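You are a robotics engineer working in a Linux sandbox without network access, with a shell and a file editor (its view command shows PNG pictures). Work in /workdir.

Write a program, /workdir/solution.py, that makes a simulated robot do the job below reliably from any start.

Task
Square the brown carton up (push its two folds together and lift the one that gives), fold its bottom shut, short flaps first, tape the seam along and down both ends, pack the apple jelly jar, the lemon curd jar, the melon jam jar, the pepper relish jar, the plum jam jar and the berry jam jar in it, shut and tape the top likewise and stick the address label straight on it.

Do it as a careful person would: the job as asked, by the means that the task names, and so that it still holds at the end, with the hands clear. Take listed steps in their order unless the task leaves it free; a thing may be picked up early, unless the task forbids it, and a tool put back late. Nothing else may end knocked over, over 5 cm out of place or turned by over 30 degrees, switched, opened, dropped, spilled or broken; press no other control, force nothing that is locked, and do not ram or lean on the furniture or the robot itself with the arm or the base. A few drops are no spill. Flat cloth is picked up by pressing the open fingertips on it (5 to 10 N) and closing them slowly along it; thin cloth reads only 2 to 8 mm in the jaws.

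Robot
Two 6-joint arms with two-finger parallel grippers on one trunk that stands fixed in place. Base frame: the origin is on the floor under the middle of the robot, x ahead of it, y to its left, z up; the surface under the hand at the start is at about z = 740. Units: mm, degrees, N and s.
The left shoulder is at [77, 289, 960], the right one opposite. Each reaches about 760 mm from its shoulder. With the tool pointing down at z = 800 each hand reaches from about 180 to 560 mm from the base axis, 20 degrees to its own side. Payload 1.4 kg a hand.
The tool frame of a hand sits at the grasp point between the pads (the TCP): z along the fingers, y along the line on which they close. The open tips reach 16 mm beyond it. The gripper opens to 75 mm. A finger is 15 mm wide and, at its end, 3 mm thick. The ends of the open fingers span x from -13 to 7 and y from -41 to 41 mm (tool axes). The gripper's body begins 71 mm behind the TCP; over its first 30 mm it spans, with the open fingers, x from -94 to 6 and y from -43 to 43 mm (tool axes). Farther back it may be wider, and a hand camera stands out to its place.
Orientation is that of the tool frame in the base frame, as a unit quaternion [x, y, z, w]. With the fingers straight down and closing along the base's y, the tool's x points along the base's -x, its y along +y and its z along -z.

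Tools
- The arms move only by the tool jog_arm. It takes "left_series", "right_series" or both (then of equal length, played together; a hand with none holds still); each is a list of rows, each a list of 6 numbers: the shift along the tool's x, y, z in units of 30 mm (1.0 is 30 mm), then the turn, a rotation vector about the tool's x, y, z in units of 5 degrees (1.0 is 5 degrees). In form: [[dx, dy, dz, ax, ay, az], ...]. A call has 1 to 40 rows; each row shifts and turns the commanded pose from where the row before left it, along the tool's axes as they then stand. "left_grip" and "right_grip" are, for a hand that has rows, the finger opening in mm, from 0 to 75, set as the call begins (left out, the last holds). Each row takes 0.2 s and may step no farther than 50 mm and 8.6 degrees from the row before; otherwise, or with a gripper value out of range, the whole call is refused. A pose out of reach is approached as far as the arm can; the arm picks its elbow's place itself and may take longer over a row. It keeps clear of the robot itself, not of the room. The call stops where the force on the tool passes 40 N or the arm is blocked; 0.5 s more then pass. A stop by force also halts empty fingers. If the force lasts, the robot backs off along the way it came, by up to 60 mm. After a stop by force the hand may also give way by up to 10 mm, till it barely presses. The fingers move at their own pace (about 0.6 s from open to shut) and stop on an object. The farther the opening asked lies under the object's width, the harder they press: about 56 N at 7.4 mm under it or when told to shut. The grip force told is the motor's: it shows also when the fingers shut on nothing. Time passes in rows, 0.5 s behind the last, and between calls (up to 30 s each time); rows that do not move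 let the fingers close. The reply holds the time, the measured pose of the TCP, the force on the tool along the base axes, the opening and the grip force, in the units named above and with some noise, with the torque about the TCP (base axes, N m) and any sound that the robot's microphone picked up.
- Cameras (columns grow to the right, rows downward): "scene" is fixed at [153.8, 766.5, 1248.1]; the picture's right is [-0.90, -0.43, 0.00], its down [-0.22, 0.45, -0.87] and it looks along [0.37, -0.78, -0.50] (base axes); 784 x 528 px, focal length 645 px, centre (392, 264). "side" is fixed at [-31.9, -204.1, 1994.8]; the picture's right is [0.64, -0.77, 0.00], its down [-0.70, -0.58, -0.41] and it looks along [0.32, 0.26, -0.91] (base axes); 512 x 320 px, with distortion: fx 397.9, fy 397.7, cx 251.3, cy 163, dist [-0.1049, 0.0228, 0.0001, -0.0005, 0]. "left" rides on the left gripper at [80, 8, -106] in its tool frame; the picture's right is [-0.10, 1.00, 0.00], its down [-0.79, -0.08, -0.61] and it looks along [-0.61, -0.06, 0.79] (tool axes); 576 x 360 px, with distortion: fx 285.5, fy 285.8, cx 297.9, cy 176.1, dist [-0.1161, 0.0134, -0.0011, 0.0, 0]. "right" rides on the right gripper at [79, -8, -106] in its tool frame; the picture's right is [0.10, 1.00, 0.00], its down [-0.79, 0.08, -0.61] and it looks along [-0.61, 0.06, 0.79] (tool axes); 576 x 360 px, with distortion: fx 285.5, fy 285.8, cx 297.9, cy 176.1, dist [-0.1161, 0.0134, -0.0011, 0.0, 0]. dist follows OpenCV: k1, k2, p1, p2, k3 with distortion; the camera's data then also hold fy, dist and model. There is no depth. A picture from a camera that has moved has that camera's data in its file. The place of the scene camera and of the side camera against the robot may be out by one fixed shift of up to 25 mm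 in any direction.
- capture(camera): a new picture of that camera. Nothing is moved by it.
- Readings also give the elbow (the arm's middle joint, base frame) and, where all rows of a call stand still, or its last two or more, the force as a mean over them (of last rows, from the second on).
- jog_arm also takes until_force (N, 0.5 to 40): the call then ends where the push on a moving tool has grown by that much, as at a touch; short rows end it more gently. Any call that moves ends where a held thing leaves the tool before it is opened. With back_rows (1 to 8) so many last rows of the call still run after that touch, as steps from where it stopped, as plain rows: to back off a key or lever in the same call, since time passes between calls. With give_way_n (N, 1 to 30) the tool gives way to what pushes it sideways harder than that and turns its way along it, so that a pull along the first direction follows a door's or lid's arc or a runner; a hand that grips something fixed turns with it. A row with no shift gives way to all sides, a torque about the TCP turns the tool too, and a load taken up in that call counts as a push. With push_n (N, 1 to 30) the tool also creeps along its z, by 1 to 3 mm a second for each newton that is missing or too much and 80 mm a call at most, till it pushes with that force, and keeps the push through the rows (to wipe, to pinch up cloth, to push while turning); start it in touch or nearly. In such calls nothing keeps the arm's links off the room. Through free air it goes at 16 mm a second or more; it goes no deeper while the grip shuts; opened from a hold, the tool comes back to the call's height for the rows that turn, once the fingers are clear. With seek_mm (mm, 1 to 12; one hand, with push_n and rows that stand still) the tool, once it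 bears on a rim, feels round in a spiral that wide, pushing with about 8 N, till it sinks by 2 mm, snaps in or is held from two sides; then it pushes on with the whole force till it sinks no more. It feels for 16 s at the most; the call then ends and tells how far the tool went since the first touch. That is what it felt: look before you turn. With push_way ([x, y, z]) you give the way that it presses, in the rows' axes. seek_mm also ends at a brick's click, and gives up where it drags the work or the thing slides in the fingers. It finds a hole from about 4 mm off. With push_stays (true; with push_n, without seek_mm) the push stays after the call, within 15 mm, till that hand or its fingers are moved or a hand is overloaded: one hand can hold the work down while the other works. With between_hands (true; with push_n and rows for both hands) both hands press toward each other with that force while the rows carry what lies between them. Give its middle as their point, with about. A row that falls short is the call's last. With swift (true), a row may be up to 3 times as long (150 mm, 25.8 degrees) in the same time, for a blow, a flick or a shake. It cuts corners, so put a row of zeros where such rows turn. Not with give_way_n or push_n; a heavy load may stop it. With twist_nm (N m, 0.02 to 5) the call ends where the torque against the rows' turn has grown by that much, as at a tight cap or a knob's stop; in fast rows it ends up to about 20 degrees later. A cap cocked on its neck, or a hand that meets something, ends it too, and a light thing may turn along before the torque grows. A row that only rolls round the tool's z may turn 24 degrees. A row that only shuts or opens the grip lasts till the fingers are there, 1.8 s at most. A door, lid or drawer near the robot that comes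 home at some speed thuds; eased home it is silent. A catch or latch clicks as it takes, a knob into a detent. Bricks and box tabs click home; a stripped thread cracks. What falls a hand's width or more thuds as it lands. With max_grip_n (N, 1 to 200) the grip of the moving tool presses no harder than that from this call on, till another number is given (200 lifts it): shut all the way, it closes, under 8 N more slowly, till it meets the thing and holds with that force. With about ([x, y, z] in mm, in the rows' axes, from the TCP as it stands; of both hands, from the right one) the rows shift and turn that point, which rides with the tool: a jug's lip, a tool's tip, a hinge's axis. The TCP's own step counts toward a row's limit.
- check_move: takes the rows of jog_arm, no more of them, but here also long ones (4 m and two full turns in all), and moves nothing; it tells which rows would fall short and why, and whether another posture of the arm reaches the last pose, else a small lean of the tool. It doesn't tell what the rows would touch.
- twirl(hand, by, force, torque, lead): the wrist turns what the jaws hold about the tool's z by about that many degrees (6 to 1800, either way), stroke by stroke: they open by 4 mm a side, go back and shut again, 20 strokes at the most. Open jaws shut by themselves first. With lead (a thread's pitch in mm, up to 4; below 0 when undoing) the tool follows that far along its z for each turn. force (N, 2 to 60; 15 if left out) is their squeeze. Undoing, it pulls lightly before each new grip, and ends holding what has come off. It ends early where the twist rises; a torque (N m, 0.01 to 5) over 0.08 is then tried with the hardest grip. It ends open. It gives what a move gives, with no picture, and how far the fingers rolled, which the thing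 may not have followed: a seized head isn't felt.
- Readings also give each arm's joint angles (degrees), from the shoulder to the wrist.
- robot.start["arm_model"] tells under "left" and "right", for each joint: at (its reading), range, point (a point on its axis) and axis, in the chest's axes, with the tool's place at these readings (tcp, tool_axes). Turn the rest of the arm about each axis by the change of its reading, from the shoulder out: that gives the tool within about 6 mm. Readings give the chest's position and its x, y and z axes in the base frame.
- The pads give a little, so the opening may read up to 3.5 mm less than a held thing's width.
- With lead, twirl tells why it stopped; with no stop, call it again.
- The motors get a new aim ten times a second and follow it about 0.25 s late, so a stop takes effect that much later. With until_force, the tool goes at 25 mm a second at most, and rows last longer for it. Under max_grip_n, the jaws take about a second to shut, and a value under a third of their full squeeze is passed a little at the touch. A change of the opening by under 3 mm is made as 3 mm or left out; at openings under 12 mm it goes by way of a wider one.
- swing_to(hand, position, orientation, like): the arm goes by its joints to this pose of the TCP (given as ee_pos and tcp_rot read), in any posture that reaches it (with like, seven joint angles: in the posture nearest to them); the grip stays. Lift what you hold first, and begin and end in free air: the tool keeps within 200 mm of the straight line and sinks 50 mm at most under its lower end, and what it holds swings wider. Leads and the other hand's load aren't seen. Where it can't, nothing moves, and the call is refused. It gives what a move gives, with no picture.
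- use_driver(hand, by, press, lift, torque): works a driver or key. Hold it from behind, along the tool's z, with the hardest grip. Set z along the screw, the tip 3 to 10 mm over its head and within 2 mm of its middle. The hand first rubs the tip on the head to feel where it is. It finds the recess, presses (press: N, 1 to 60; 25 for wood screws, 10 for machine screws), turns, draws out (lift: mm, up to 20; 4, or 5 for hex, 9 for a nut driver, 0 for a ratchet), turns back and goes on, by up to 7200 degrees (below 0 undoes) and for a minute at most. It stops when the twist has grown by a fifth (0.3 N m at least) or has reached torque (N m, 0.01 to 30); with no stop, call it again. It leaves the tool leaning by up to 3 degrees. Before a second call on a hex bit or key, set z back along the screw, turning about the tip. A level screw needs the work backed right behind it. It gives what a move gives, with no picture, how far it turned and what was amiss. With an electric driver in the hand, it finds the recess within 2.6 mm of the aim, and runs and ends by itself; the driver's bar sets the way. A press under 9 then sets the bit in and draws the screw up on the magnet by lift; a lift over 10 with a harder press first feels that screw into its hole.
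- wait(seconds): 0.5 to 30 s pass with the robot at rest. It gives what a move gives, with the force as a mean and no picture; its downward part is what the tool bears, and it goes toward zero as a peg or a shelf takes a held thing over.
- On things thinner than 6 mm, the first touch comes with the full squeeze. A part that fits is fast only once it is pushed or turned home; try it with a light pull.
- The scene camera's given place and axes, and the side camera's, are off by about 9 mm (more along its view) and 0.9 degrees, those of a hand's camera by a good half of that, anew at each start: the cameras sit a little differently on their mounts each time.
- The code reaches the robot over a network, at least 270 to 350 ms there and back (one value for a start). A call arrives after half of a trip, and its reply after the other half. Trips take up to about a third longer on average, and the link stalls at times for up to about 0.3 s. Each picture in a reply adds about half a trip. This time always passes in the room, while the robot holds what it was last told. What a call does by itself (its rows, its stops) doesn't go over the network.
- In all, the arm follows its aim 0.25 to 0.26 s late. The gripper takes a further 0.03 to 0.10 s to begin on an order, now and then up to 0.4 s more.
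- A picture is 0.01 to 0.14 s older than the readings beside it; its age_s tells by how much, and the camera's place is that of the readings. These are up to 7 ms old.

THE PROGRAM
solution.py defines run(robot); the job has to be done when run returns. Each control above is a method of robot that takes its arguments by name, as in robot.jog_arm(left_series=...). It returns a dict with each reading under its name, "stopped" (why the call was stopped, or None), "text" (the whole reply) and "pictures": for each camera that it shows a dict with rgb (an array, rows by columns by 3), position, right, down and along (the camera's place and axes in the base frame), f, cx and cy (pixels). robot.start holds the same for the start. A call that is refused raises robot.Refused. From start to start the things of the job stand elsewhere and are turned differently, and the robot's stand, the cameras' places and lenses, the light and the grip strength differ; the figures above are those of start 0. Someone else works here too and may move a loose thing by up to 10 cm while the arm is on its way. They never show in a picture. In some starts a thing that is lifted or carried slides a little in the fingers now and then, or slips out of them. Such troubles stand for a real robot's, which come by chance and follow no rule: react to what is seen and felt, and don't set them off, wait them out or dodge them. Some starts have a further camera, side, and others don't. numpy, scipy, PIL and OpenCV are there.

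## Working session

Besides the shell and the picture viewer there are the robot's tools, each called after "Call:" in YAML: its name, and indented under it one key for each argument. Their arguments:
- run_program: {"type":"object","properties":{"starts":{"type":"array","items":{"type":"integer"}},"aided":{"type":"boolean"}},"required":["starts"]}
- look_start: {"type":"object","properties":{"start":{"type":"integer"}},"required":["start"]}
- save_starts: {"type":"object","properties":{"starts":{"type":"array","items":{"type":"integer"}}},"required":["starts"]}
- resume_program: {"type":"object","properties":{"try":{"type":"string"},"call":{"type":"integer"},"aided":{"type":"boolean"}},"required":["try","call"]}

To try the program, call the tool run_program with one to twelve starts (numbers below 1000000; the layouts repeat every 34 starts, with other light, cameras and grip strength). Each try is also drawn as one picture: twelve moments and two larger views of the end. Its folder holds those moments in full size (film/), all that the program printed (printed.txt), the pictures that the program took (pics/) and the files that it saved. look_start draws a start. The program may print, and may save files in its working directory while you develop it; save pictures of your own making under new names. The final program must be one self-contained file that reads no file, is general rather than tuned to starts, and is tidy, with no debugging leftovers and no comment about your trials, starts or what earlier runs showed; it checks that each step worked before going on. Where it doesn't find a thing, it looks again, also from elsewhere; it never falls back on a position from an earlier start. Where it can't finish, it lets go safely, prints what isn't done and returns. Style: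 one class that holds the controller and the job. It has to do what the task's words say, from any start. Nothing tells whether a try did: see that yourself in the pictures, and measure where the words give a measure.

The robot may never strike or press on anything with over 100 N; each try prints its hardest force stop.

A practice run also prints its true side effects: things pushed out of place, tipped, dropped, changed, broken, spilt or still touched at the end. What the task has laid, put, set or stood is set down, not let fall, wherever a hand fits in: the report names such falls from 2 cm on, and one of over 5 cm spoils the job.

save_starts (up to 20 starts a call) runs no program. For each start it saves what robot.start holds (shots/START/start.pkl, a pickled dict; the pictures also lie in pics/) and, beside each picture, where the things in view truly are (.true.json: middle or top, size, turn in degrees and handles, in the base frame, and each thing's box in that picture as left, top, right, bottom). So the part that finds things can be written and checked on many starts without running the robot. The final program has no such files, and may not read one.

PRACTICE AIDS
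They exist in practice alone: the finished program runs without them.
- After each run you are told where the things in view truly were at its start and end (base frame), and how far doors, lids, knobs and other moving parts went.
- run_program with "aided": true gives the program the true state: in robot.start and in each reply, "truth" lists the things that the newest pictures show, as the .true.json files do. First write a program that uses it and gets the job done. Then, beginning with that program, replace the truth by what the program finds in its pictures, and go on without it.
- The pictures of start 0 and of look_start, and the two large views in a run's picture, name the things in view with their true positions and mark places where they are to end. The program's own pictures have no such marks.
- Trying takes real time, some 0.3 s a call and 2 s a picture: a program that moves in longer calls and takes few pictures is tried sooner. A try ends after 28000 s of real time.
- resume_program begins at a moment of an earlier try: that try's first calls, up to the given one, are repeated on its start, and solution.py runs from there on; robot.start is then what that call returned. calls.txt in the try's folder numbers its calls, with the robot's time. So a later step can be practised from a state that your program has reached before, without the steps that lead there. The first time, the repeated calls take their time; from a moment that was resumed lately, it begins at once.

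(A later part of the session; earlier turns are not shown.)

```bash
cd /workdir; ls; cat dev.py; cat exp1.py; cat solution.py
```

```text
__pycache__
build.sh
dev.py
exp1.py
lib.py
packer.py
pics
runs
shots
solution.py
src
start0
tmp
tools
vis.py
import sys,glob,pickle,os; sys.path.insert(0,'/workdir')
from packer import *
import packer
np.set_printoptions(precision=1,suppress=True,linewidth=200)
LOG=None
def log(*a):
    global LOG
    if LOG is None: LOG=open('log.txt','w')
    print(*a,file=LOG,flush=True)
def gunR(az,lam):
    m=rz(az)[:,0]; gx=-(Z*cos(lam)+m*sin(lam)); gy=-m*cos(lam)+Z*sin(lam)
    return np.column_stack([gx,gy,cross(gx,gy)])
def gun_true(T,R0):
    t=T['red tape gun']; c=np.array(t['centre']); hd=np.array(t['handles'][0])-c
    def res(w):
        R=turn(w)@R0; a=t['yaw']
        return np.r_[R@[-93.8,-16.9,0]-hd,(np.degrees(np.arccos(R[2,2]))-t['tilt'])*1.5,(R[1,0]*cos(a)-R[0,0]*sin(a))*100,w/50]
    R=turn(least_squares(res,np.zeros(3),diff_step=None,x_scale=1).x)@R0
    return c+R@[141.5,-50.5,0],R
class Counter:
    def __init__(s,robot): s.r=robot; s.n=0
    def __getattr__(s,k):
        
        if k=='spy': return None
        f=getattr(s.r,k)
        if k in('start','Refused'): return f
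        def g(*a,**kw):
            s.n+=1; r=f(*a,**kw)
            if k=='jog_arm' and getattr(s,'spy',None): s.spy(kw,r)
            return r
        return g
class Abort(Exception): pass
def safe(f):
    def run(robot):
        try: f(robot)
        except Abort: pass
    return run
class Dev(Packer):
    verbose=False; strict=True; holding=None
    def __init__(s,robot,state=None):
        robot=Counter(robot); s.T={}
        if state:
            s.__dict__.update(pickle.load(open('/workdir/runs/'+state+'.state','rb'))); robot.n=s.calls; s.robot=robot
            if 'left_ee_pos' in robot.start:
                log('resumed',state,'drift',[np.array(robot.start[h+'_ee_pos'])-s.reading[h+'_ee_pos'] for h in HANDS])
        else: super().__init__(robot)
    def spy(s,kw,r):
        s.reading=r
        for h in HANDS:
            if h+'_series' in kw:
                q=s.joints(h); p0,R0=forward(h,s.aim[h]); p1,R1=forward(h,q); rows=np.array(kw[h+'_series'])
                log('   ',s.robot.n,h[0],len(rows),'cmd',round(np.linalg.norm(rows[:,:3].sum(0))*30),'lag',round(np.linalg.norm(p0-p1)),round(np.linalg.norm(turn_of(R0.T@R1))),s.aim[h]-q,'p',p1,'F',np.array(r[h+'_ft_force']),r['clock'])
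    def mark(s,name):
        s.reading=s.robot.wait(seconds=0.5); s.calls=s.robot.n; s.reading={k:v for k,v in s.reading.items() if k not in('pictures','truth')}
        pickle.dump({k:v for k,v in s.__dict__.items() if k!='robot'},open(name+'.state','wb')); log('MARK',name,'call',s.calls,'t',s.reading['clock'])
    def play(s,aims,*a,**k):
        w={h:s.way[h] for h in aims}; ok=super().play(aims,*a,**k)
        ex=[l for l in s.reading['text'].split('\n') if l and not l.startswith(('clock','left_','right_','chest','left joints','right joints','stops so far','stopped in'))]
        if s.verbose:
            for h in aims: log(f"  t={s.reading['clock']} {h[0]} at={s.point(h,w[h].at)} err={s.point(h,w[h].at)-w[h].p-w[h].R@w[h].at} F={np.array(s.reading[h+'_ft_force'])} op={s.opening(h)}")
        if ex or not ok: log('   !!',s.robot.n,(s.reading['stopped'] or '')[:90],ex)
        if not ok and s.strict and not k.get('until_force'): s.see('ABORT'); raise Abort()
        return ok
    def solve(s,h,w):
        q,m=super().solve(h,w)
        if m<0 and s.robot.n!=getattr(s,'_w',0): s._w=s.robot.n; log('   UNREACH',h,w.p,q,round(m))
        return q,m
    def cap(s,*cs):
        for c in cs:
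            r=s.robot.capture(camera=c); s.pic=r['pictures'][c]
            for t in r.get('truth',[]): s.T[t['name']]=dict(t,fresh=True)
    def see(s,tag='',cams=('scene',)):
        for t in s.T.values(): t['fresh']=False
        s.cap(*cams); o=[]
        for k,t in sorted(s.T.items()):
            if not t['fresh']: continue
            if 'carton' in k and 'leaflet' not in k:
                n=''.join(w[0] for w in k[13:].split())
                if 'now' in t: o.append(f"{n}={t['now']:.0f}")
                elif not n: o.append(f"root={t['centre']} yaw={t['yaw']} tilt={t['tilt']}")
                elif n!='i': o.append(str(t))
            elif not any(w in k for w in('jar','label','gun','leaflet')): o.append(str(t))
        log('T',tag,*o)
    def start0(s):
        s.error['left'][OFFSET]=[.38,.26,.28,.16,-.11,-.98]; s.error['left'][SAG]=[0,0,.28,.07,.2,0]; s.error['left'][BASE]=[13.8,6.4,10.8]
        s.error['right'][OFFSET]=[.03,.16,.97,-.86,.33,-2.1]; s.error['right'][SAG]=[0,0,-.13,.35,.76,0]
        for h in HANDS: s.resync(h)
def parts(th,fl):
    e,n,a=np.eye(3); s=cos(th)*e+sin(th)*n; si=sin(th)*e-cos(th)*n
    W={'front':(105*e,n,89,51.5),'back':(105*e+150*s,-n,89,51.5),'left':(75*s,si,85,47.5),'right':(210*e+75*s,-si,85,47.5)}
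    o={}
    for k,(c,inn,far,h) in W.items():
        o['brown carton'+('' if k=='front' else f' {k} wall')]=c
        for end,sg in(('bottom',1),('top',-1)):
            nm=f'brown carton {k} {end} flap'; f=fl.get(nm,0); o[nm]=c+sg*a*(h+(far-h)*cos(f))+inn*(far-h)*sin(f)
    return o
def tube(T):
    """origin (corner A, mid height), frame (e,n,a), theta from fresh truth"""
    F={k:t for k,t in T.items() if t['fresh']}
    th=[t['now'] if 'back' not in k else 180-t['now'] for k,t in F.items() if k.endswith(' wall')]; th=np.mean(th)
    P=parts(th,{k:t['now'] for k,t in F.items() if 'flap' in k}); ks=[k for k in P if k in F]
    A=np.array([P[k] for k in ks]); B=np.array([F[k]['centre'] for k in ks],float)
    R=Rotation.align_vectors(B-B.mean(0),A-A.mean(0))[0].as_matrix(); o=B.mean(0)-R@A.mean(0)
    return o,R,th
def margin(h,ways): return round(min(inverse(h,w.p,w.R)[1] for w in ways))
def fresh(robot):
    r=robot.wait(seconds=0.5)
    for h in HANDS: r=robot.swing_to(hand=h,position=r[h+'_ee_pos'],orientation=r[h+'_tcp_rot']) if not globals().__setitem__('_a'+h,(r[h+'_ee_pos'],r[h+'_tcp_rot'])) else 0
    d=Dev(robot); d.reading=r; d.start0(); d.error['left'][BASE][2]=2.
    for h in HANDS:
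        p,q=globals()['_a'+h]; d.aim[h]=inverse(h,np.array(p),Rotation.from_quat(q).as_matrix())[0]
    return d
from dev import *
L,R=HANDS
def tl(h,t,x=380): return rx(-SIDE[h]*t)@ry(-np.interp(x,[400,520],[0,25]))@DOWN
def feel(d,hands,force,tries=3):
    """press with force, re-anchoring on the measured point"""
    for i in range(tries):
        ws={}
        for h in hands:
            w=d.way[h]; f=np.array(force[h],float); u=unit(f); p=w.p+w.R@w.at
            ws[h]=[place(p+u*((d.point(h,w.at)-p)@u),w.R,f,w.at)]
        d.move(ws)
    return {h:d.point(h,d.way[h].at) for h in hands}
def opencarton(d,x,yA):
    y={L:yA,R:yA-360}; O={h:tl(h,18,x) for h in HANDS}
    d.swing({h:place([x,y[h]+SIDE[h]*14,815],O[h]) for h in HANDS},grip={L:0,R:0})
    d.move({h:[place([x,y[h]+SIDE[h]*14,755],O[h])] for h in HANDS},step=12); d.settle(L,R)
    d.move({h:[place([x,y[h]+SIDE[h]*14,740],O[h],[0,0,-3])] for h in HANDS},step=5)
    P=feel(d,HANDS,{h:[0,0,-3] for h in HANDS},2)
    for h in HANDS: d.error[h][BASE][2]+=740-P[h][2]; log(d.error[h][BASE])
    d.move({h:[place([x,y[h]+SIDE[h]*14,744],O[h]),place([x,y[h]+SIDE[h]*2,743],O[h],[0,-SIDE[h]*4,0])] for h in HANDS},step=4)
    P=feel(d,HANDS,{h:[0,-SIDE[h]*5,0] for h in HANDS},1); y0={h:P[h][1] for h in HANDS}; log(y0)
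    def at(th,F):
        s=np.interp(th,[55,90],[0,70]); t=np.interp(th,[60,90],[18,34]); up=np.interp(th,[45,58],[0,12])
        return {L:[place([x,y0[L]-s-up*cos(th)/max(sin(th),.5),743+up],tl(L,t,x),[0,-F,0])],R:[place([x,y0[R]-s+150*(1-cos(th)),743+148*sin(th)-np.interp(th,[50,90],[0,14])],tl(R,np.interp(th,[50,90],[18,28]),x),[0,F,0])]}
    for F,th in ((11.5,0),(11.5,10),(10,20),(6,35),(4,50),(3,58),(3,70),(3,80),(3,94)): d.move(at(th,F),step=5); th>15 and d.see(th)
    w=d.way[R]; p=w.p+w.R@TIP
    d.move({R:[place(p+[0,-45,-5],w.R),place(p+[0,-110,-25],w.R),place(p+[0,-150,-25],w.R),place(p+[0,-150,60],w.R)],L:[d.shifted(L,[0,0,0]),d.shifted(L,[0,0,0]),d.shifted(L,[0,30,10]),d.shifted(L,[0,60,80])]},step=5); d.see('free')
def jarR(h,P,tilt,roll=0):
    v=P-shoulder(h); return rz(atan(v[1],v[0]))@ry(-tilt)@DOWN@rz(roll)
def movejar(d,h,P,Q,tilt,roll=0):
    P=vec(*P[:2],764); Q=vec(*Q[:2],766); O=jarR(h,P,tilt,roll); O2=jarR(h,Q,tilt,roll); at=vec(-3,0,4)
    d.swing({h:place(P+Z*80,O,at=at)},grip={h:75}); d.go(h,place(P+Z*45,O,at=at),exact=True); d.go(h,place(P,O,at=at),step=10)
    log('jar',d.grip(h,40),d.reading[h+'_grasp_force']); d.holding=h; f0=np.array(d.reading[h+'_ft_force'])
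    d.load[h]=(1.2,at); d.go(h,place(P+Z*80,O,at=at)); log(f0,d.reading[h+'_ft_force'],d.pose(h)[0]-d.way[h].p)
    d.swing({h:place(Q+Z*80,O2,at=at)}); d.go(h,place(Q+Z*15,O2,at=at)); d.load[h]=(0,at); d.go(h,place(Q-Z*3,O2,at=at),step=5); d.holding=None
    d.grip(h,75); d.go(h,place(Q+Z*80,O2,at=at))
def lean(az,t,roll=0): return rz(az)@ry(-t)@DOWN@rz(roll)
def force(d,h):
    "force at the tool point from the servo lag"
    q=d.joints(h); tau=(d.aim[h]-q-FRICTION*d.sense[h])/GIVE; at=d.way[h].at
    J=np.array([torques(h,q,f,at) for f in np.eye(3)]).T; W=GIVE/FRICTION
    return np.linalg.lstsq(J*W[:,None],tau*W,rcond=None)[0]
def aimed(az,t,x):
    "tool z tilted t toward az, tool x as near as may be to x"
    z=rz(az)@ry(-t)@(-Z); return frame(z,cross(z,x))
def boxof(d):
    o,F,th=tube(d.T); e,n,a=F.T; s=cos(th)*e+sin(th)*n
    return o+105*e+75*s,e,n,a
CORE=vec(-3,0,13)
def flapway(c,out,a,half,h,phi,O,r=62,side=NONE,F=0,off=0):
    "tip on the outer face of the flap hinged at c+out*half+a*h"
    u=a*cos(phi)-out*sin(phi); w=-out*cos(phi)-a*sin(phi)
    return place(c+out*half+a*h+side+u*r-w*(9+off),O,w*F,at=CORE)
import sys; sys.path.insert(0,'/workdir')
from exp1 import *
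@safe
def run(robot):
    d=Dev(robot,'050_start0/back'); c,e,n,a=boxof(d)
    def long(h,out,p,y=0,**k):
        return flapway(c,out,a,77,51.5,p,aimed(-SIDE[h]*60,50,-e*SIDE[h]),side=-e*SIDE[h]*y,r=np.interp(p,[60,90],[64,55]),**k)
    w=long(R,-n,0,off=20); d.go(R,Way(w.p+[0,-100,50],w.R),w,exact=True,grip=0)
    hold=d.way[L]; log(force(d,L),hold.force); d.robot.spy=lambda kw,r:(d.spy(kw,r),r['stopped'] and log(r['stopped'],kw))
    for p in (0,8,18,30,50,70,85,92):
        w=long(R,-n,p,y=5,F=min(6,p/3),off=-1); f=-a*10-n*(w.force@n)*.8
        d.move({R:[w],L:[hold._replace(force=f)]},step=6); d.see(p); log('      F',force(d,L),force(d,R))
    d.mark('flat')
    d.move({L:[long(L,n,p,y=15) for p in (80,60,40)],R:[long(R,-n,p,y=5) for p in (80,60,40)]},step=5); d.move({h:[d.shifted(h,[-20,SIDE[h]*100,50])] for h in HANDS}); d.see('released'); d.mark('released')
```

```bash
cd /workdir; cat src/10_geometry.py src/20_model.py src/40_motion.py; cat build.sh; cat tools/last.sh
```

```text
"""Erect a flat carton, tape its bottom, pack six jars in it, tape its top and label it."""
import re
from collections import namedtuple

import cv2
import numpy as np
from scipy import ndimage
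from scipy.optimize import least_squares
from scipy.spatial.transform import Rotation

# ---------------------------------------------------------------- the robot (mm, degrees, N)

HANDS = ("left", "right")
SIDE = {"left": 1, "right": -1}
LOW = np.array([-148.0, -88, 2, -88, 2, -118])
HIGH = np.array([173.0, 118, 175, 88, 178, 118])
UPPER_ARM, WRIST_LINK = 264.0, 74.0
FOREARM = np.array([245.0, 0, 60])
HAND_OFFSET = np.array([44.0, 0, 166.3])
FLANGE = np.array([[0.0, 0, 1], [0, 1, 0], [-1, 0, 0]])
GIVE = np.degrees(1 / np.array([80.0, 80, 80, 10, 10, 10]))  # servo give, degrees per N m
FLEX = 0.17 * GIVE  # give of the links, which the motors do not read
FRICTION = np.array([0.35, 0.9, 1.0, 1.0, 0.65, 0.6])  # how far a joint rests short of its aim
PLAY = np.array([0.12, 0.2, 0.2, 0.1, 0.1, 0.08])  # how far a link trails its motor
LINK_MASS = (1.4, 1.0, 0.45, 0.4, 0.7)
TIP = np.array([-3.0, 0, 16])
DOWN = np.diag([-1.0, 1, -1])
X, Y, Z = np.eye(3)
NONE = np.zeros(3)

# A point of a path: the TCP's pose, and the force that the hand exerts at a point of the tool.
Way = namedtuple("Way", "p R force at", defaults=(NONE, TIP))


def vec(*values):
    return np.array(values, float)


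def unit(v):
    v = np.asarray(v, float)
    return v / np.linalg.norm(v, axis=-1, keepdims=True)


def cross(a, b):
    return np.array([a[1] * b[2] - a[2] * b[1], a[2] * b[0] - a[0] * b[2], a[0] * b[1] - a[1] * b[0]])


def cos(angle):
    return np.cos(np.radians(angle))


def sin(angle):
    return np.sin(np.radians(angle))


def atan(y, x):
    return np.degrees(np.arctan2(y, x))


def wrap(angle, period=360):
    return (angle + period / 2) % period - period / 2


def rx(angle):
    c, s = cos(angle), sin(angle)
    return np.array([[1, 0, 0], [0, c, -s], [0, s, c]])


def ry(angle):
    c, s = cos(angle), sin(angle)
    return np.array([[c, 0, s], [0, 1, 0], [-s, 0, c]])


def rz(angle):
    c, s = cos(angle), sin(angle)
    return np.array([[c, -s, 0], [s, c, 0], [0, 0, 1]])


def turn(rotation_vector):
    return cv2.Rodrigues(np.radians(np.asarray(rotation_vector, float)))[0]


def turn_of(R):
    return np.degrees(Rotation.from_matrix(R).as_rotvec())


def frame(z, y):
    """The axes whose z is given and whose y is as near as may be to the given one."""
    z = unit(z)
    y = unit(y - z * (z @ y))
    return np.column_stack([cross(y, z), y, z])


def place(point, R, force=NONE, at=TIP):
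    """The way point that brings the tool's point `at` to `point`."""
    at = np.asarray(at, float)
    return Way(np.asarray(point, float) - R @ at, R, np.asarray(force, float), at)


def blend(a, b, t):
    """Between two way points, with the second one's tool point on a straight line."""
    R = a.R @ turn(turn_of(a.R.T @ b.R) * t)
    point = (1 - t) * (a.p + a.R @ b.at) + t * (b.p + b.R @ b.at)
    return place(point, R, (1 - t) * a.force + t * b.force, b.at)


def shoulder(hand):
    return vec(60, 300 * SIDE[hand], 960)


def chain(hand, q):
    """The TCP's pose, and a point on each joint's axis with that axis."""
    s = SIDE[hand]
    R1 = rz(-s * q[0])
    p2 = shoulder(hand) + 20 * R1[:, 0]
    p3 = p2 + UPPER_ARM * (R1 @ ry(q[1]))[:, 2]
    p4 = p3 + R1 @ ry(q[1] + q[2] - 90) @ FOREARM
    R4 = R1 @ ry(q[1] + q[2] + q[3] - 90)
    p5 = p4 + WRIST_LINK * R4[:, 0]
    R5 = R4 @ rz(s * (q[4] - 90))
    R = R5 @ rx(-s * q[5]) @ FLANGE
    points = np.array([shoulder(hand), p2, p3, p4, p5, p5])
    axes = np.array([-s * Z, R1[:, 1], R1[:, 1], R1[:, 1], s * R4[:, 2], -s * R5[:, 0]])
    return p5 + R @ HAND_OFFSET, R, points, axes


def forward(hand, q):
    return chain(hand, q)[:2]


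def inverse(hand, p, R):
    """Joint angles for a pose, and how many degrees are left to the nearest limit."""
    s = SIDE[hand]
    w = p - R @ HAND_OFFSET - shoulder(hand)
    azimuth = atan(w[1], w[0])
    R1 = rz(azimuth)
    z = R1.T @ R[:, 2]
    yaw = np.degrees(np.arcsin(np.clip(z[1], -1, 1)))
    pitch = wrap(atan(-z[2], z[0]) - 60) + 60
    out = np.hypot(w[0], w[1]) - 20 - WRIST_LINK * cos(pitch)
    up = w[2] + WRIST_LINK * sin(pitch)
    a, b = UPPER_ARM, np.linalg.norm(FOREARM)
    beyond = np.hypot(out, up) - a - b
    d = np.clip(np.hypot(out, up), 20, a + b - 1e-6)
    q2 = atan(out, up) - np.degrees(np.arccos(np.clip((a * a + d * d - b * b) / (2 * a * d), -1, 1)))
    bend = 180 - np.degrees(np.arccos(np.clip((a * a + b * b - d * d) / (2 * a * b), -1, 1)))
    q3 = bend + atan(FOREARM[2], FOREARM[0])
    M = (R1 @ ry(pitch) @ rz(yaw)).T @ R @ FLANGE.T
    q = vec(-s * azimuth, q2, q3, pitch - q2 - q3 + 90, 90 + s * yaw, -s * atan(M[2, 1], M[1, 1]))
    stretch = (bend - 10) / 2 if beyond < 0 else -5 - beyond
    return q, min((q - LOW).min(), (HIGH - q).min(), stretch)


def torques(hand, q, force, at):
    """Joint torques (N m) with which the arm exerts a force at a point of its tool."""
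    p, R, points, axes = chain(hand, q)
    return (np.cross(p + R @ at - points, force) * axes).sum(1) / 1000


def weight_torques(hand, q):
    """Joint torques (N m) that the arm's own weight puts on it."""
    _, R, points, axes = chain(hand, q)
    middles = (points[1:4] + points[2:5]) / 2
    centres = np.vstack([middles, points[4], points[4] + R @ vec(5, 0, 70)])
    arms = centres[None] - points[:, None]
    moments = arms[..., 0] * axes[:, 1:2] - arms[..., 1] * axes[:, 0:1]
    return (np.triu(np.ones((6, 6)))[:, 1:] * moments) @ LINK_MASS * 9.81e-3


# What a start leaves unknown about an arm: its joints' zeros, their sag under the arm's weight,
# their play, the place of its foot, and how its camera sits.
OFFSET, SAG, SLACK, BASE, MOUNT = slice(0, 6), slice(6, 12), slice(12, 18), slice(18, 21), slice(21, 27)
ERROR_SPREAD = np.r_[[1.5] * 6, 0.01, 0.12, 0.15, 0.6, 0.6, 0.01, [0.15] * 6, [6.0] * 3, [7.0] * 3, [0.7] * 3]


def true_pose(hand, q, sense, weight, error):
    p, R = forward(hand, q + error[OFFSET] + error[SAG] * weight - (PLAY + error[SLACK]) * sense)
    return p + error[BASE], R


class Packer:
    """The controller of both arms and the packing job."""

    class Failed(Exception):
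        """A step that could not be done."""

    def __init__(self, robot):
        self.robot = robot
        self.reading = robot.start
        self.error = {h: np.zeros(len(ERROR_SPREAD)) for h in HANDS}
        self.load = {h: (0.0, NONE) for h in HANDS}
        self.sense = {h: np.zeros(6) for h in HANDS}
        self.trim = {h: np.zeros(6) for h in HANDS}
        self.holding = None
        self.aim, self.meant, self.way = {}, {}, {}
        for hand in HANDS:
            self.resync(hand)

    # ------------------------------------------------------------ where the hands are

    def joints(self, hand):
        R = Rotation.from_quat(self.reading[hand + "_tcp_rot"]).as_matrix()
        return inverse(hand, np.array(self.reading[hand + "_ee_pos"]), R)[0]

    def opening(self, hand):
        return self.reading[hand + "_opening"]

    def burden(self, hand, q, force=NONE, at=TIP):
        """Joint torques for what the hand carries and for the force that it exerts."""
        weight, centre = self.load[hand]
        return torques(hand, q, weight * Z, centre) + torques(hand, q, force, at)

    def pose(self, hand):
        """The TCP's true pose, as far as it is known."""
        q, way = self.joints(hand), self.way.get(hand)
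        effort = self.burden(hand, q, way.force, way.at) if way else np.zeros(6)
        return true_pose(hand, q - FLEX * effort, self.sense[hand], weight_torques(hand, q), self.error[hand])

    def point(self, hand, at=TIP):
        p, R = self.pose(hand)
        return p + R @ at

    def resync(self, hand):
        """After a call that fell short the arm's aim is where it stands."""
        self.aim[hand] = self.meant[hand] = self.joints(hand)
        self.trim[hand] = np.zeros(6)
        self.way.pop(hand, None)
        self.way[hand] = Way(*self.pose(hand))

    def solve(self, hand, way):
        """The joint readings at which the hand truly is at a way point, and their margin."""
        error = self.error[hand]
        q, margin = inverse(hand, way.p - error[BASE], way.R)
        q = q - error[OFFSET] - error[SAG] * weight_torques(hand, q)
        return q + FLEX * self.burden(hand, q, way.force, way.at), margin

    # ------------------------------------------------------------ moving

    def aims_along(self, hand, ways):
        """Joint aims that make up for the arm's give and friction along a path."""
        aims = []
        for way in ways:
            q, _ = self.solve(hand, way)
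            step = (q - self.meant[hand]) / 0.25
            self.sense[hand] = np.clip(self.sense[hand] + step, -1, 1)
            self.meant[hand], self.way[hand] = q, way
            lead = GIVE * self.burden(hand, q, way.force, way.at) + (FRICTION + PLAY) * self.sense[hand]
            aims.append(np.clip(q + lead + self.trim[hand], LOW + 0.5, HIGH - 0.5))
        return aims

    def rows(self, hand, start, aims):
        p, R = forward(hand, start)
        rows = []
        for q in aims:
            p1, R1 = forward(hand, q)
            rows.append(np.r_[R.T @ (p1 - p) / 30, turn_of(R.T @ R1) / 5])
            p, R = p1, R1
        return np.array(rows)

    def play(self, aims, grip=None, rest=1, creep=None, **options):
        """Run series of joint aims; False where the robot stopped short. With creep no call goes
        farther than that, so that a hand may bear on something that does not yield."""
        series = {h: [self.aim[h]] for h in aims}
        travel = [0.0]
        for k in range(max(len(a) for a in aims.values()) + rest):
            goal = {h: a[min(k, len(a) - 1)] for h, a in aims.items()}
            sizes = np.array([self.rows(h, series[h][-1], [goal[h]])[0] for h in aims])
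            shift, swing = np.linalg.norm(sizes.reshape(-1, 2, 3), axis=2).max(0) * (30, 5)
            count = 1 + int(max(shift / (creep / 2 if creep else 45), swing / 8))
            travel += [max(shift, 2.5 * swing) / count] * count
            for h in aims:
                series[h] += list(np.linspace(series[h][-1], goal[h], count + 1)[1:])
        first = 1
        while first < len(travel):
            count = int(np.clip((np.cumsum(travel[first:]) <= (creep or np.inf)).sum(), 1, 40))
            call = dict(options)
            for h in aims:
                part = series[h][first:first + count]
                call[h + "_series"] = self.rows(h, self.aim[h], part).tolist()
                if grip and h in grip:
                    call[h + "_grip"] = float(grip[h])
                self.aim[h] = part[-1]
            self.reading = self.robot.jog_arm(**call)
            why = self.reading["stopped"] or ""
            if "held thing left" in why and not self.holding:
                first += int(re.search(r"row (\d+)", why)[1]) - 1
                self.aim.update({h: self.joints(h) for h in aims})
                return self.play({h: series[h][first:] for h in aims}, grip, 0, creep, **options)
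            if why or "out of reach" in self.reading["text"]:
                for h in aims:
                    self.resync(h)
                return False
            first += count
        return True

    def move(self, paths, step=20, swing=5, **options):
        """Take one hand or both along straight pieces through way points, in step."""
        fine = {h: [self.way[h]] for h in paths}
        for k in range(max(len(p) for p in paths.values())):
            legs = {h: (fine[h][-1], p[min(k, len(p) - 1)]) for h, p in paths.items()}
            count = 1 + int(max(max(np.linalg.norm(b.p - a.p) / step,
                                    np.linalg.norm(turn_of(a.R.T @ b.R)) / swing,
                                    np.linalg.norm(b.force - a.force) / 3) for a, b in legs.values()))
            for h, (a, b) in legs.items():
                fine[h] += [blend(a, b, (i + 1) / count) for i in range(count)]
        return self.play({h: self.aims_along(h, fine[h][1:]) for h in paths}, **options)

    def swing(self, goals, **options):
        """Take one hand or both to way points by their joints."""
        ends = {h: (inverse(h, *self.way[h][:2])[0], inverse(h, *w[:2])[0]) for h, w in goals.items()}
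        count = 1 + int(max(np.abs(b - a) @ vec(1, 1, 1, 0.6, 0.6, 0.6) for a, b in ends.values()) / 8)
        ways = {h: [Way(*forward(h, q)) for q in np.linspace(a, b, count + 1)[1:-1]] + [goals[h]]
                for h, (a, b) in ends.items()}
        return self.play({h: self.aims_along(h, ways[h]) for h in goals}, **options)

    def settle(self, *hands, tries=2, within=1.5):
        """Bring hands in free air the last millimetres to their way points."""
        for _ in range(tries):
            aims = {}
            for h in hands:
                way, q = self.way[h], self.joints(h)
                p, R = self.pose(h)
                if np.linalg.norm(p + R @ way.at - way.p - way.R @ way.at) < within:
                    continue
                short = np.clip(self.meant[h] + PLAY * self.sense[h] - q, -5, 5)
                short[np.abs(short) < 0.12] = 0
                sense = np.where(short == 0, self.sense[h], np.sign(short))
                self.trim[h] = np.clip(self.trim[h] + 0.4 * short, -3, 3)
                aims[h] = [self.aim[h] + short + 0.8 * FRICTION * (sense - self.sense[h])]
                self.sense[h] = sense
            if not aims:
                break
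            self.play(aims, rest=2)

    def go(self, hand, *ways, grip=None, exact=False, **options):
        done = self.move({hand: ways}, grip=None if grip is None else {hand: grip},
                         rest=2 if exact else 1, **options)
        if done and exact:
            self.settle(hand)
        return done

    def grip(self, hand, opening, **options):
        self.play({hand: [self.aim[hand]]}, grip={hand: opening}, rest=3, **options)
        return self.opening(hand)

    def shifted(self, hand, by, force=NONE):
        way = self.way[hand]
        return Way(way.p + by, way.R, np.asarray(force, float), way.at)

#!/bin/bash
cd /workdir; cat src/*.py > packer.py
#!/bin/bash
# usage: last.sh cam cols width [first n]
R=$(ls -dt /workdir/runs/* | head -1); echo $R
[ -n "$NOLOG" ] || cut -c1-${W:-210} $R/log.txt
[ -n "$1" ] && python3 /workdir/tools/mont.py /workdir/tmp/m.png $2 $3 $(ls $R/pics/*_$1.png | grep -v /000_ | tail -${4:-16})
```

```bash
cd /workdir; cat runs/041_start0/solution.py; echo ------; cat runs/042_start0/solution.py; echo ------; cat runs/045_start0/solution.py; echo -----; cat runs/050_start0/solution.py; echo ----; cat tmp/stand.py
```

```text
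import sys; sys.path.insert(0,'/workdir')
from exp1 import *
@safe
def run(robot):
    d=Dev(robot,'039_start0/pinch'); at=vec(-3,0,8)
    d.go(R,place([330,-260,1020],lean(20,35)))
    d.go(L,d.shifted(L,[0,0,8]),d.shifted(L,[-15,-65,8]),d.shifted(L,[-15,-65,0]),step=8); d.see('moved'); d.mark('pinch')
    o,F,th=tube(d.T); e,n,a=F.T
    B=o+210*e+a*47.5
    def tip(th,phi,r=62,off=0,F=0,G=0):
        s=cos(th)*e+sin(th)*n; inn=-(sin(th)*e-cos(th)*n)
        u=a*cos(phi)+inn*sin(phi); w=inn*cos(phi)-a*sin(phi)
        return place(B+s*80+u*r-w*(9+off),aimed(np.interp(th,[45,90],[45,70]),np.interp(phi,[0,90],[45,25]),-inn),w*F+inn*G,at=CORE)
    log(margin(R,[tip(t,0) for t in (46,60,90)]+[tip(90,p) for p in (45,90,120)]))
    d.swing({R:tip(th,0,off=30)},grip={R:0}); d.settle(R)
    for t,p,f,g in ((th,0,1,0),(60,3,2,0),(75,7,3,0),(86,10,3,0),(90,20,4,0),(90,30,4,0),(90,50,4,0.5),(90,70,4,1),(90,85,4,2),(90,100,4,2),(90,115,4,1),(90,130,4,0)):
        d.go(R,tip(t,p,F=f,G=g),step=6); d.see((t,p)); log('      F',force(d,R))
    d.go(R,*[tip(90,p) for p in (110,90,70,50,30)],step=6); d.see('back'); d.mark('flap1')
------
import sys; sys.path.insert(0,'/workdir')
from exp1 import *
@safe
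def run(robot):
    d=Dev(robot,'041_start0/flap1'); at=vec(-3,0,8)
    d.go(R,d.shifted(R,[-10,-90,50]))
    d.grip(L,40); d.go(L,d.shifted(L,[0,15,50]),place([340,260,1030],lean(0,20))); d.see('free'); c,e,n,a=boxof(d)
    def tip(h,p,**k):
        out=-e*SIDE[h]
        return flapway(c,out,a,105,47.5,p,aimed(-SIDE[h]*70,np.interp(p,[0,90],[45,20]),out),**k)
    P=c-77*n+e*75+a*(126-22); O=turn(n*20)@frame(-a,n)
    if O[:,0]@e<0: O=O@rz(180)
    log(margin(R,[place(P+Z*50,O,at=at),place(P,O,at=at)]))
    d.swing({R:place(P+Z*50+e*15,O,at=at)},grip={R:40}); d.settle(R); d.go(R,place(P,O,at=at),step=10); log(d.grip(R,0)); d.see('pinch'); d.mark('pinchR')
    c,e,n,a=boxof(d)
    d.swing({L:tip(L,0,off=35)},grip={L:0}); d.settle(L)
    for p in (0,15,30,50,70,90,105,118):
        d.go(L,tip(L,p,F=min(3,p/8)),step=6); d.see(p); log('      F',force(d,L))
    d.go(L,*[tip(L,p) for p in (110,90,70,50,30)],step=6); d.see('back'); d.mark('shorts')
    def long(h,out,p,**k):
        return flapway(c,out,a,77,51.5,p,aimed(-SIDE[h]*75,35,-e*SIDE[h]),side=-e*SIDE[h]*55,r=60,**k)
    log(margin(L,[long(L,n,p,off=15) for p in (0,45,90)]))
    w=long(L,n,0,off=20); d.go(L,d.shifted(L,[0,10,50]),Way(w.p+Z*45,w.R),w,exact=True)
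    for p in (0,15,30,50,70,85,92):
        d.go(L,long(L,n,p,F=min(5,p/6),off=-3),step=6); d.see(p); log('      F',force(d,L))
    d.mark('back')
    d.grip(R,40); d.go(R,d.shifted(R,[0,-15,45])); d.see('R free')
    w=long(R,-n,0,off=20); d.go(R,Way(w.p+Z*45,w.R),w,exact=True,grip=0)
    for p in (0,15,30,50,70,85,92):
        d.go(R,long(R,-n,p,F=min(5,p/6),off=-3),step=6); d.see(p); log('      F',force(d,R))
    d.mark('longs')
    d.move({L:[long(L,n,p) for p in (80,60,40)],R:[long(R,-n,p) for p in (80,60,40)]},step=5); d.move({h:[d.shifted(h,[-20,SIDE[h]*100,50])] for h in HANDS}); d.see('released'); d.mark('released')
------
import sys; sys.path.insert(0,'/workdir')
from exp1 import *
@safe
def run(robot):
    d=Dev(robot,'042_start0/shorts'); c,e,n,a=boxof(d)
    def tip(p,**k): return flapway(c,-e,a,106.5,47.5,p,aimed(-72,64,-e),r=30,side=n*15,**k)
    log(margin(L,[tip(p) for p in (60,95)]))
    d.go(L,tip(40,off=10),tip(60),tip(80,F=3),tip(90,F=5),step=6); d.see('L holds')
    d.grip(R,40); d.go(R,d.shifted(R,[0,-15,50])); d.see('R free'); c,e,n,a=boxof(d)
    O=turn(-e*-20)@frame(-a,-e); log(O)
    def both(h,y,F=0): return place(c+a*(49.5+h)-n*25+e*y,O,-a*F)
    log(margin(R,[both(80,7),both(0,0)]))
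    d.swing({R:both(95,20)},grip={R:75}); d.go(R,both(45,7),exact=True); d.see('above',('scene','right'))
    d.go(R,both(24,6,1),both(13,3,2.5),both(3,1,4),step=5); d.see('both',('scene','right'))
    d.go(L,d.shifted(L,[0,10,15]),d.shifted(L,[0,90,60]),step=8); d.see('L free'); d.mark('both'); c,e,n,a=boxof(d)
    def long(h,out,p,y=55,**k):
        return flapway(c,out,a,77,51.5,p,aimed(-SIDE[h]*80,45,-e*SIDE[h]),side=-e*SIDE[h]*y,r=60,**k)
    log(margin(L,[long(L,n,p,off=15) for p in (0,45,90)]))
    w=long(L,n,0,off=20); d.go(L,Way(w.p+[0,90,10],w.R),w,exact=True)
    for p in (0,15,30,50,65):
        d.go(L,long(L,n,p,F=min(4,p/6),off=-3),step=6); d.see(p); log('      F',force(d,L))
    d.go(R,both(20,0),both(95,30)); d.see('R up')
    d.go(L,long(L,n,80,F=4,off=-3),long(L,n,92,F=7,off=-3),step=6); d.see('back'); d.mark('back'); c,e,n,a=boxof(d)
    w=long(R,-n,0,off=20); d.go(R,Way(w.p+Z*50,w.R),w,exact=True,grip=0)
    for p in (0,15,30,50,70,85,92):
        d.go(R,long(R,-n,p,F=min(5,p/6),off=-3),step=6); d.see(p); log('      F',force(d,R))
    d.mark('longs')
    d.move({L:[long(L,n,p) for p in (80,60,40)],R:[long(R,-n,p) for p in (80,60,40)]},step=5); d.move({h:[d.shifted(h,[-20,SIDE[h]*100,50])] for h in HANDS}); d.see('released'); d.mark('released')
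-----
import sys; sys.path.insert(0,'/workdir')
from exp1 import *
@safe
def run(robot):
    d=Dev(robot,'045_start0/both'); c,e,n,a=boxof(d); at=vec(-3,0,8)
    O=turn(-e*-20)@frame(-a,-e)
    def both(h,y,F=0): return place(c+a*(49.5+h)-n*25+e*y,O,-a*F)
    def pf(p,back=0,dl=22):
        u=a*cos(p)-n*sin(p); z=e*cos(dl)-u*sin(dl)
        return place(c+n*77+a*51.5+u*50-e*90-z*back,frame(z,cross(z,-u)),at=at)
    d.go(L,d.shifted(L,[0,40,10]),pf(0,60),pf(0,40),exact=True,grip=30); d.go(L,pf(0),step=8); log(d.grip(L,0)); d.see('pinched')
    d.go(L,*[pf(p) for p in range(10,61,10)],step=6); d.see(60)
    d.go(R,both(20,0),both(95,30),both(110,150)); d.see('R up')
    d.go(L,pf(50),pf(38)); d.grip(L,30); d.go(L,pf(38,45)); d.see('L free'); c,e,n,a=boxof(d)
    def long(h,out,p,y=0,**k):
        return flapway(c,out,a,77,51.5,p,aimed(-SIDE[h]*60,50,-e*SIDE[h]),side=-e*SIDE[h]*y,r=58,**k)
    w=long(L,n,33,off=20,y=15); d.go(L,Way(w.p+[0,100,20],w.R),w,exact=True,grip=0)
    for p in (33,45,60,75,90):
        w=long(L,n,p,y=15,F=4 if p>33 else 0,off=-1); d.go(L,w._replace(force=w.force-a*(2 if p<90 else 4)),step=6); d.see(p)
    d.mark('back'); c,e,n,a=boxof(d)
    w=long(R,-n,0,off=20); d.go(R,Way(w.p+[0,-100,50],w.R),w,exact=True,grip=0)
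    for p in (0,15,30,50,70,85,92):
        d.go(R,long(R,-n,p,y=15,F=min(5,p/5),off=-1),step=6); d.see(p); log('      F',force(d,R))
    d.move({L:[long(L,n,p,y=15) for p in (80,60,40)],R:[long(R,-n,p,y=15) for p in (80,60,40)]},step=5); d.move({h:[d.shifted(h,[-20,SIDE[h]*100,50])] for h in HANDS}); d.see('released'); d.mark('released')
----
import sys; sys.path.insert(0,'/workdir')
from exp1 import *
N0=43
@safe
def run(robot):
    d=fresh(robot); d.robot.n=N0+3; d.see('dragged')
    c=d.T['brown carton']['centre']; opencarton(d,c[0],c[1]+105)
    d.swing({R:place([330,-280,950],DOWN),L:place([330,380,950],DOWN)})
    d.see('lying',('scene','side')); o,F,th=tube(d.T); log(o,th); d.mark('lying'); h=R
    e,n,a=F.T; beta=30; droop=15
    P=o+150*(cos(th)*e+sin(th)*n)+75*e+a*(126-22)
    O=turn(-e*droop)@turn(Z*beta)@frame(-a,n*1.0)
    if O[:,0]@e<0: O=O@rz(180)
    at=vec(-3,0,8); log(P,margin(h,[place(P+a*50,O,at=at),place(P,O,at=at)]))
    d.swing({h:place(P+a*60+Z*70+e*40,O,at=at)},grip={h:40}); d.go(h,place(P+a*45,O,at=at),exact=True); d.go(h,place(P,O,at=at),step=8); d.see('around',('scene','right'))
    log(d.grip(h,0)); d.see('pinched'); d.holding=h
    P1=vec(460,20,740+251-22)
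    for t in (.2,.4,.6,.8,1):
        d.go(h,place(P*(1-t)+P1*t+Z*(60*sin(180*t)+10*t),turn(-e*(90-droop)*t)@O,at=at),step=12); d.see(t)
    d.go(h,d.shifted(h,[0,0,-14]),step=5); d.see('down'); d.holding=None
    d.grip(h,30); d.go(h,d.shifted(h,-50*d.way[h].R[:,2])); d.see('standing',('scene','side')); log(*tube(d.T)); d.mark('standing')
```

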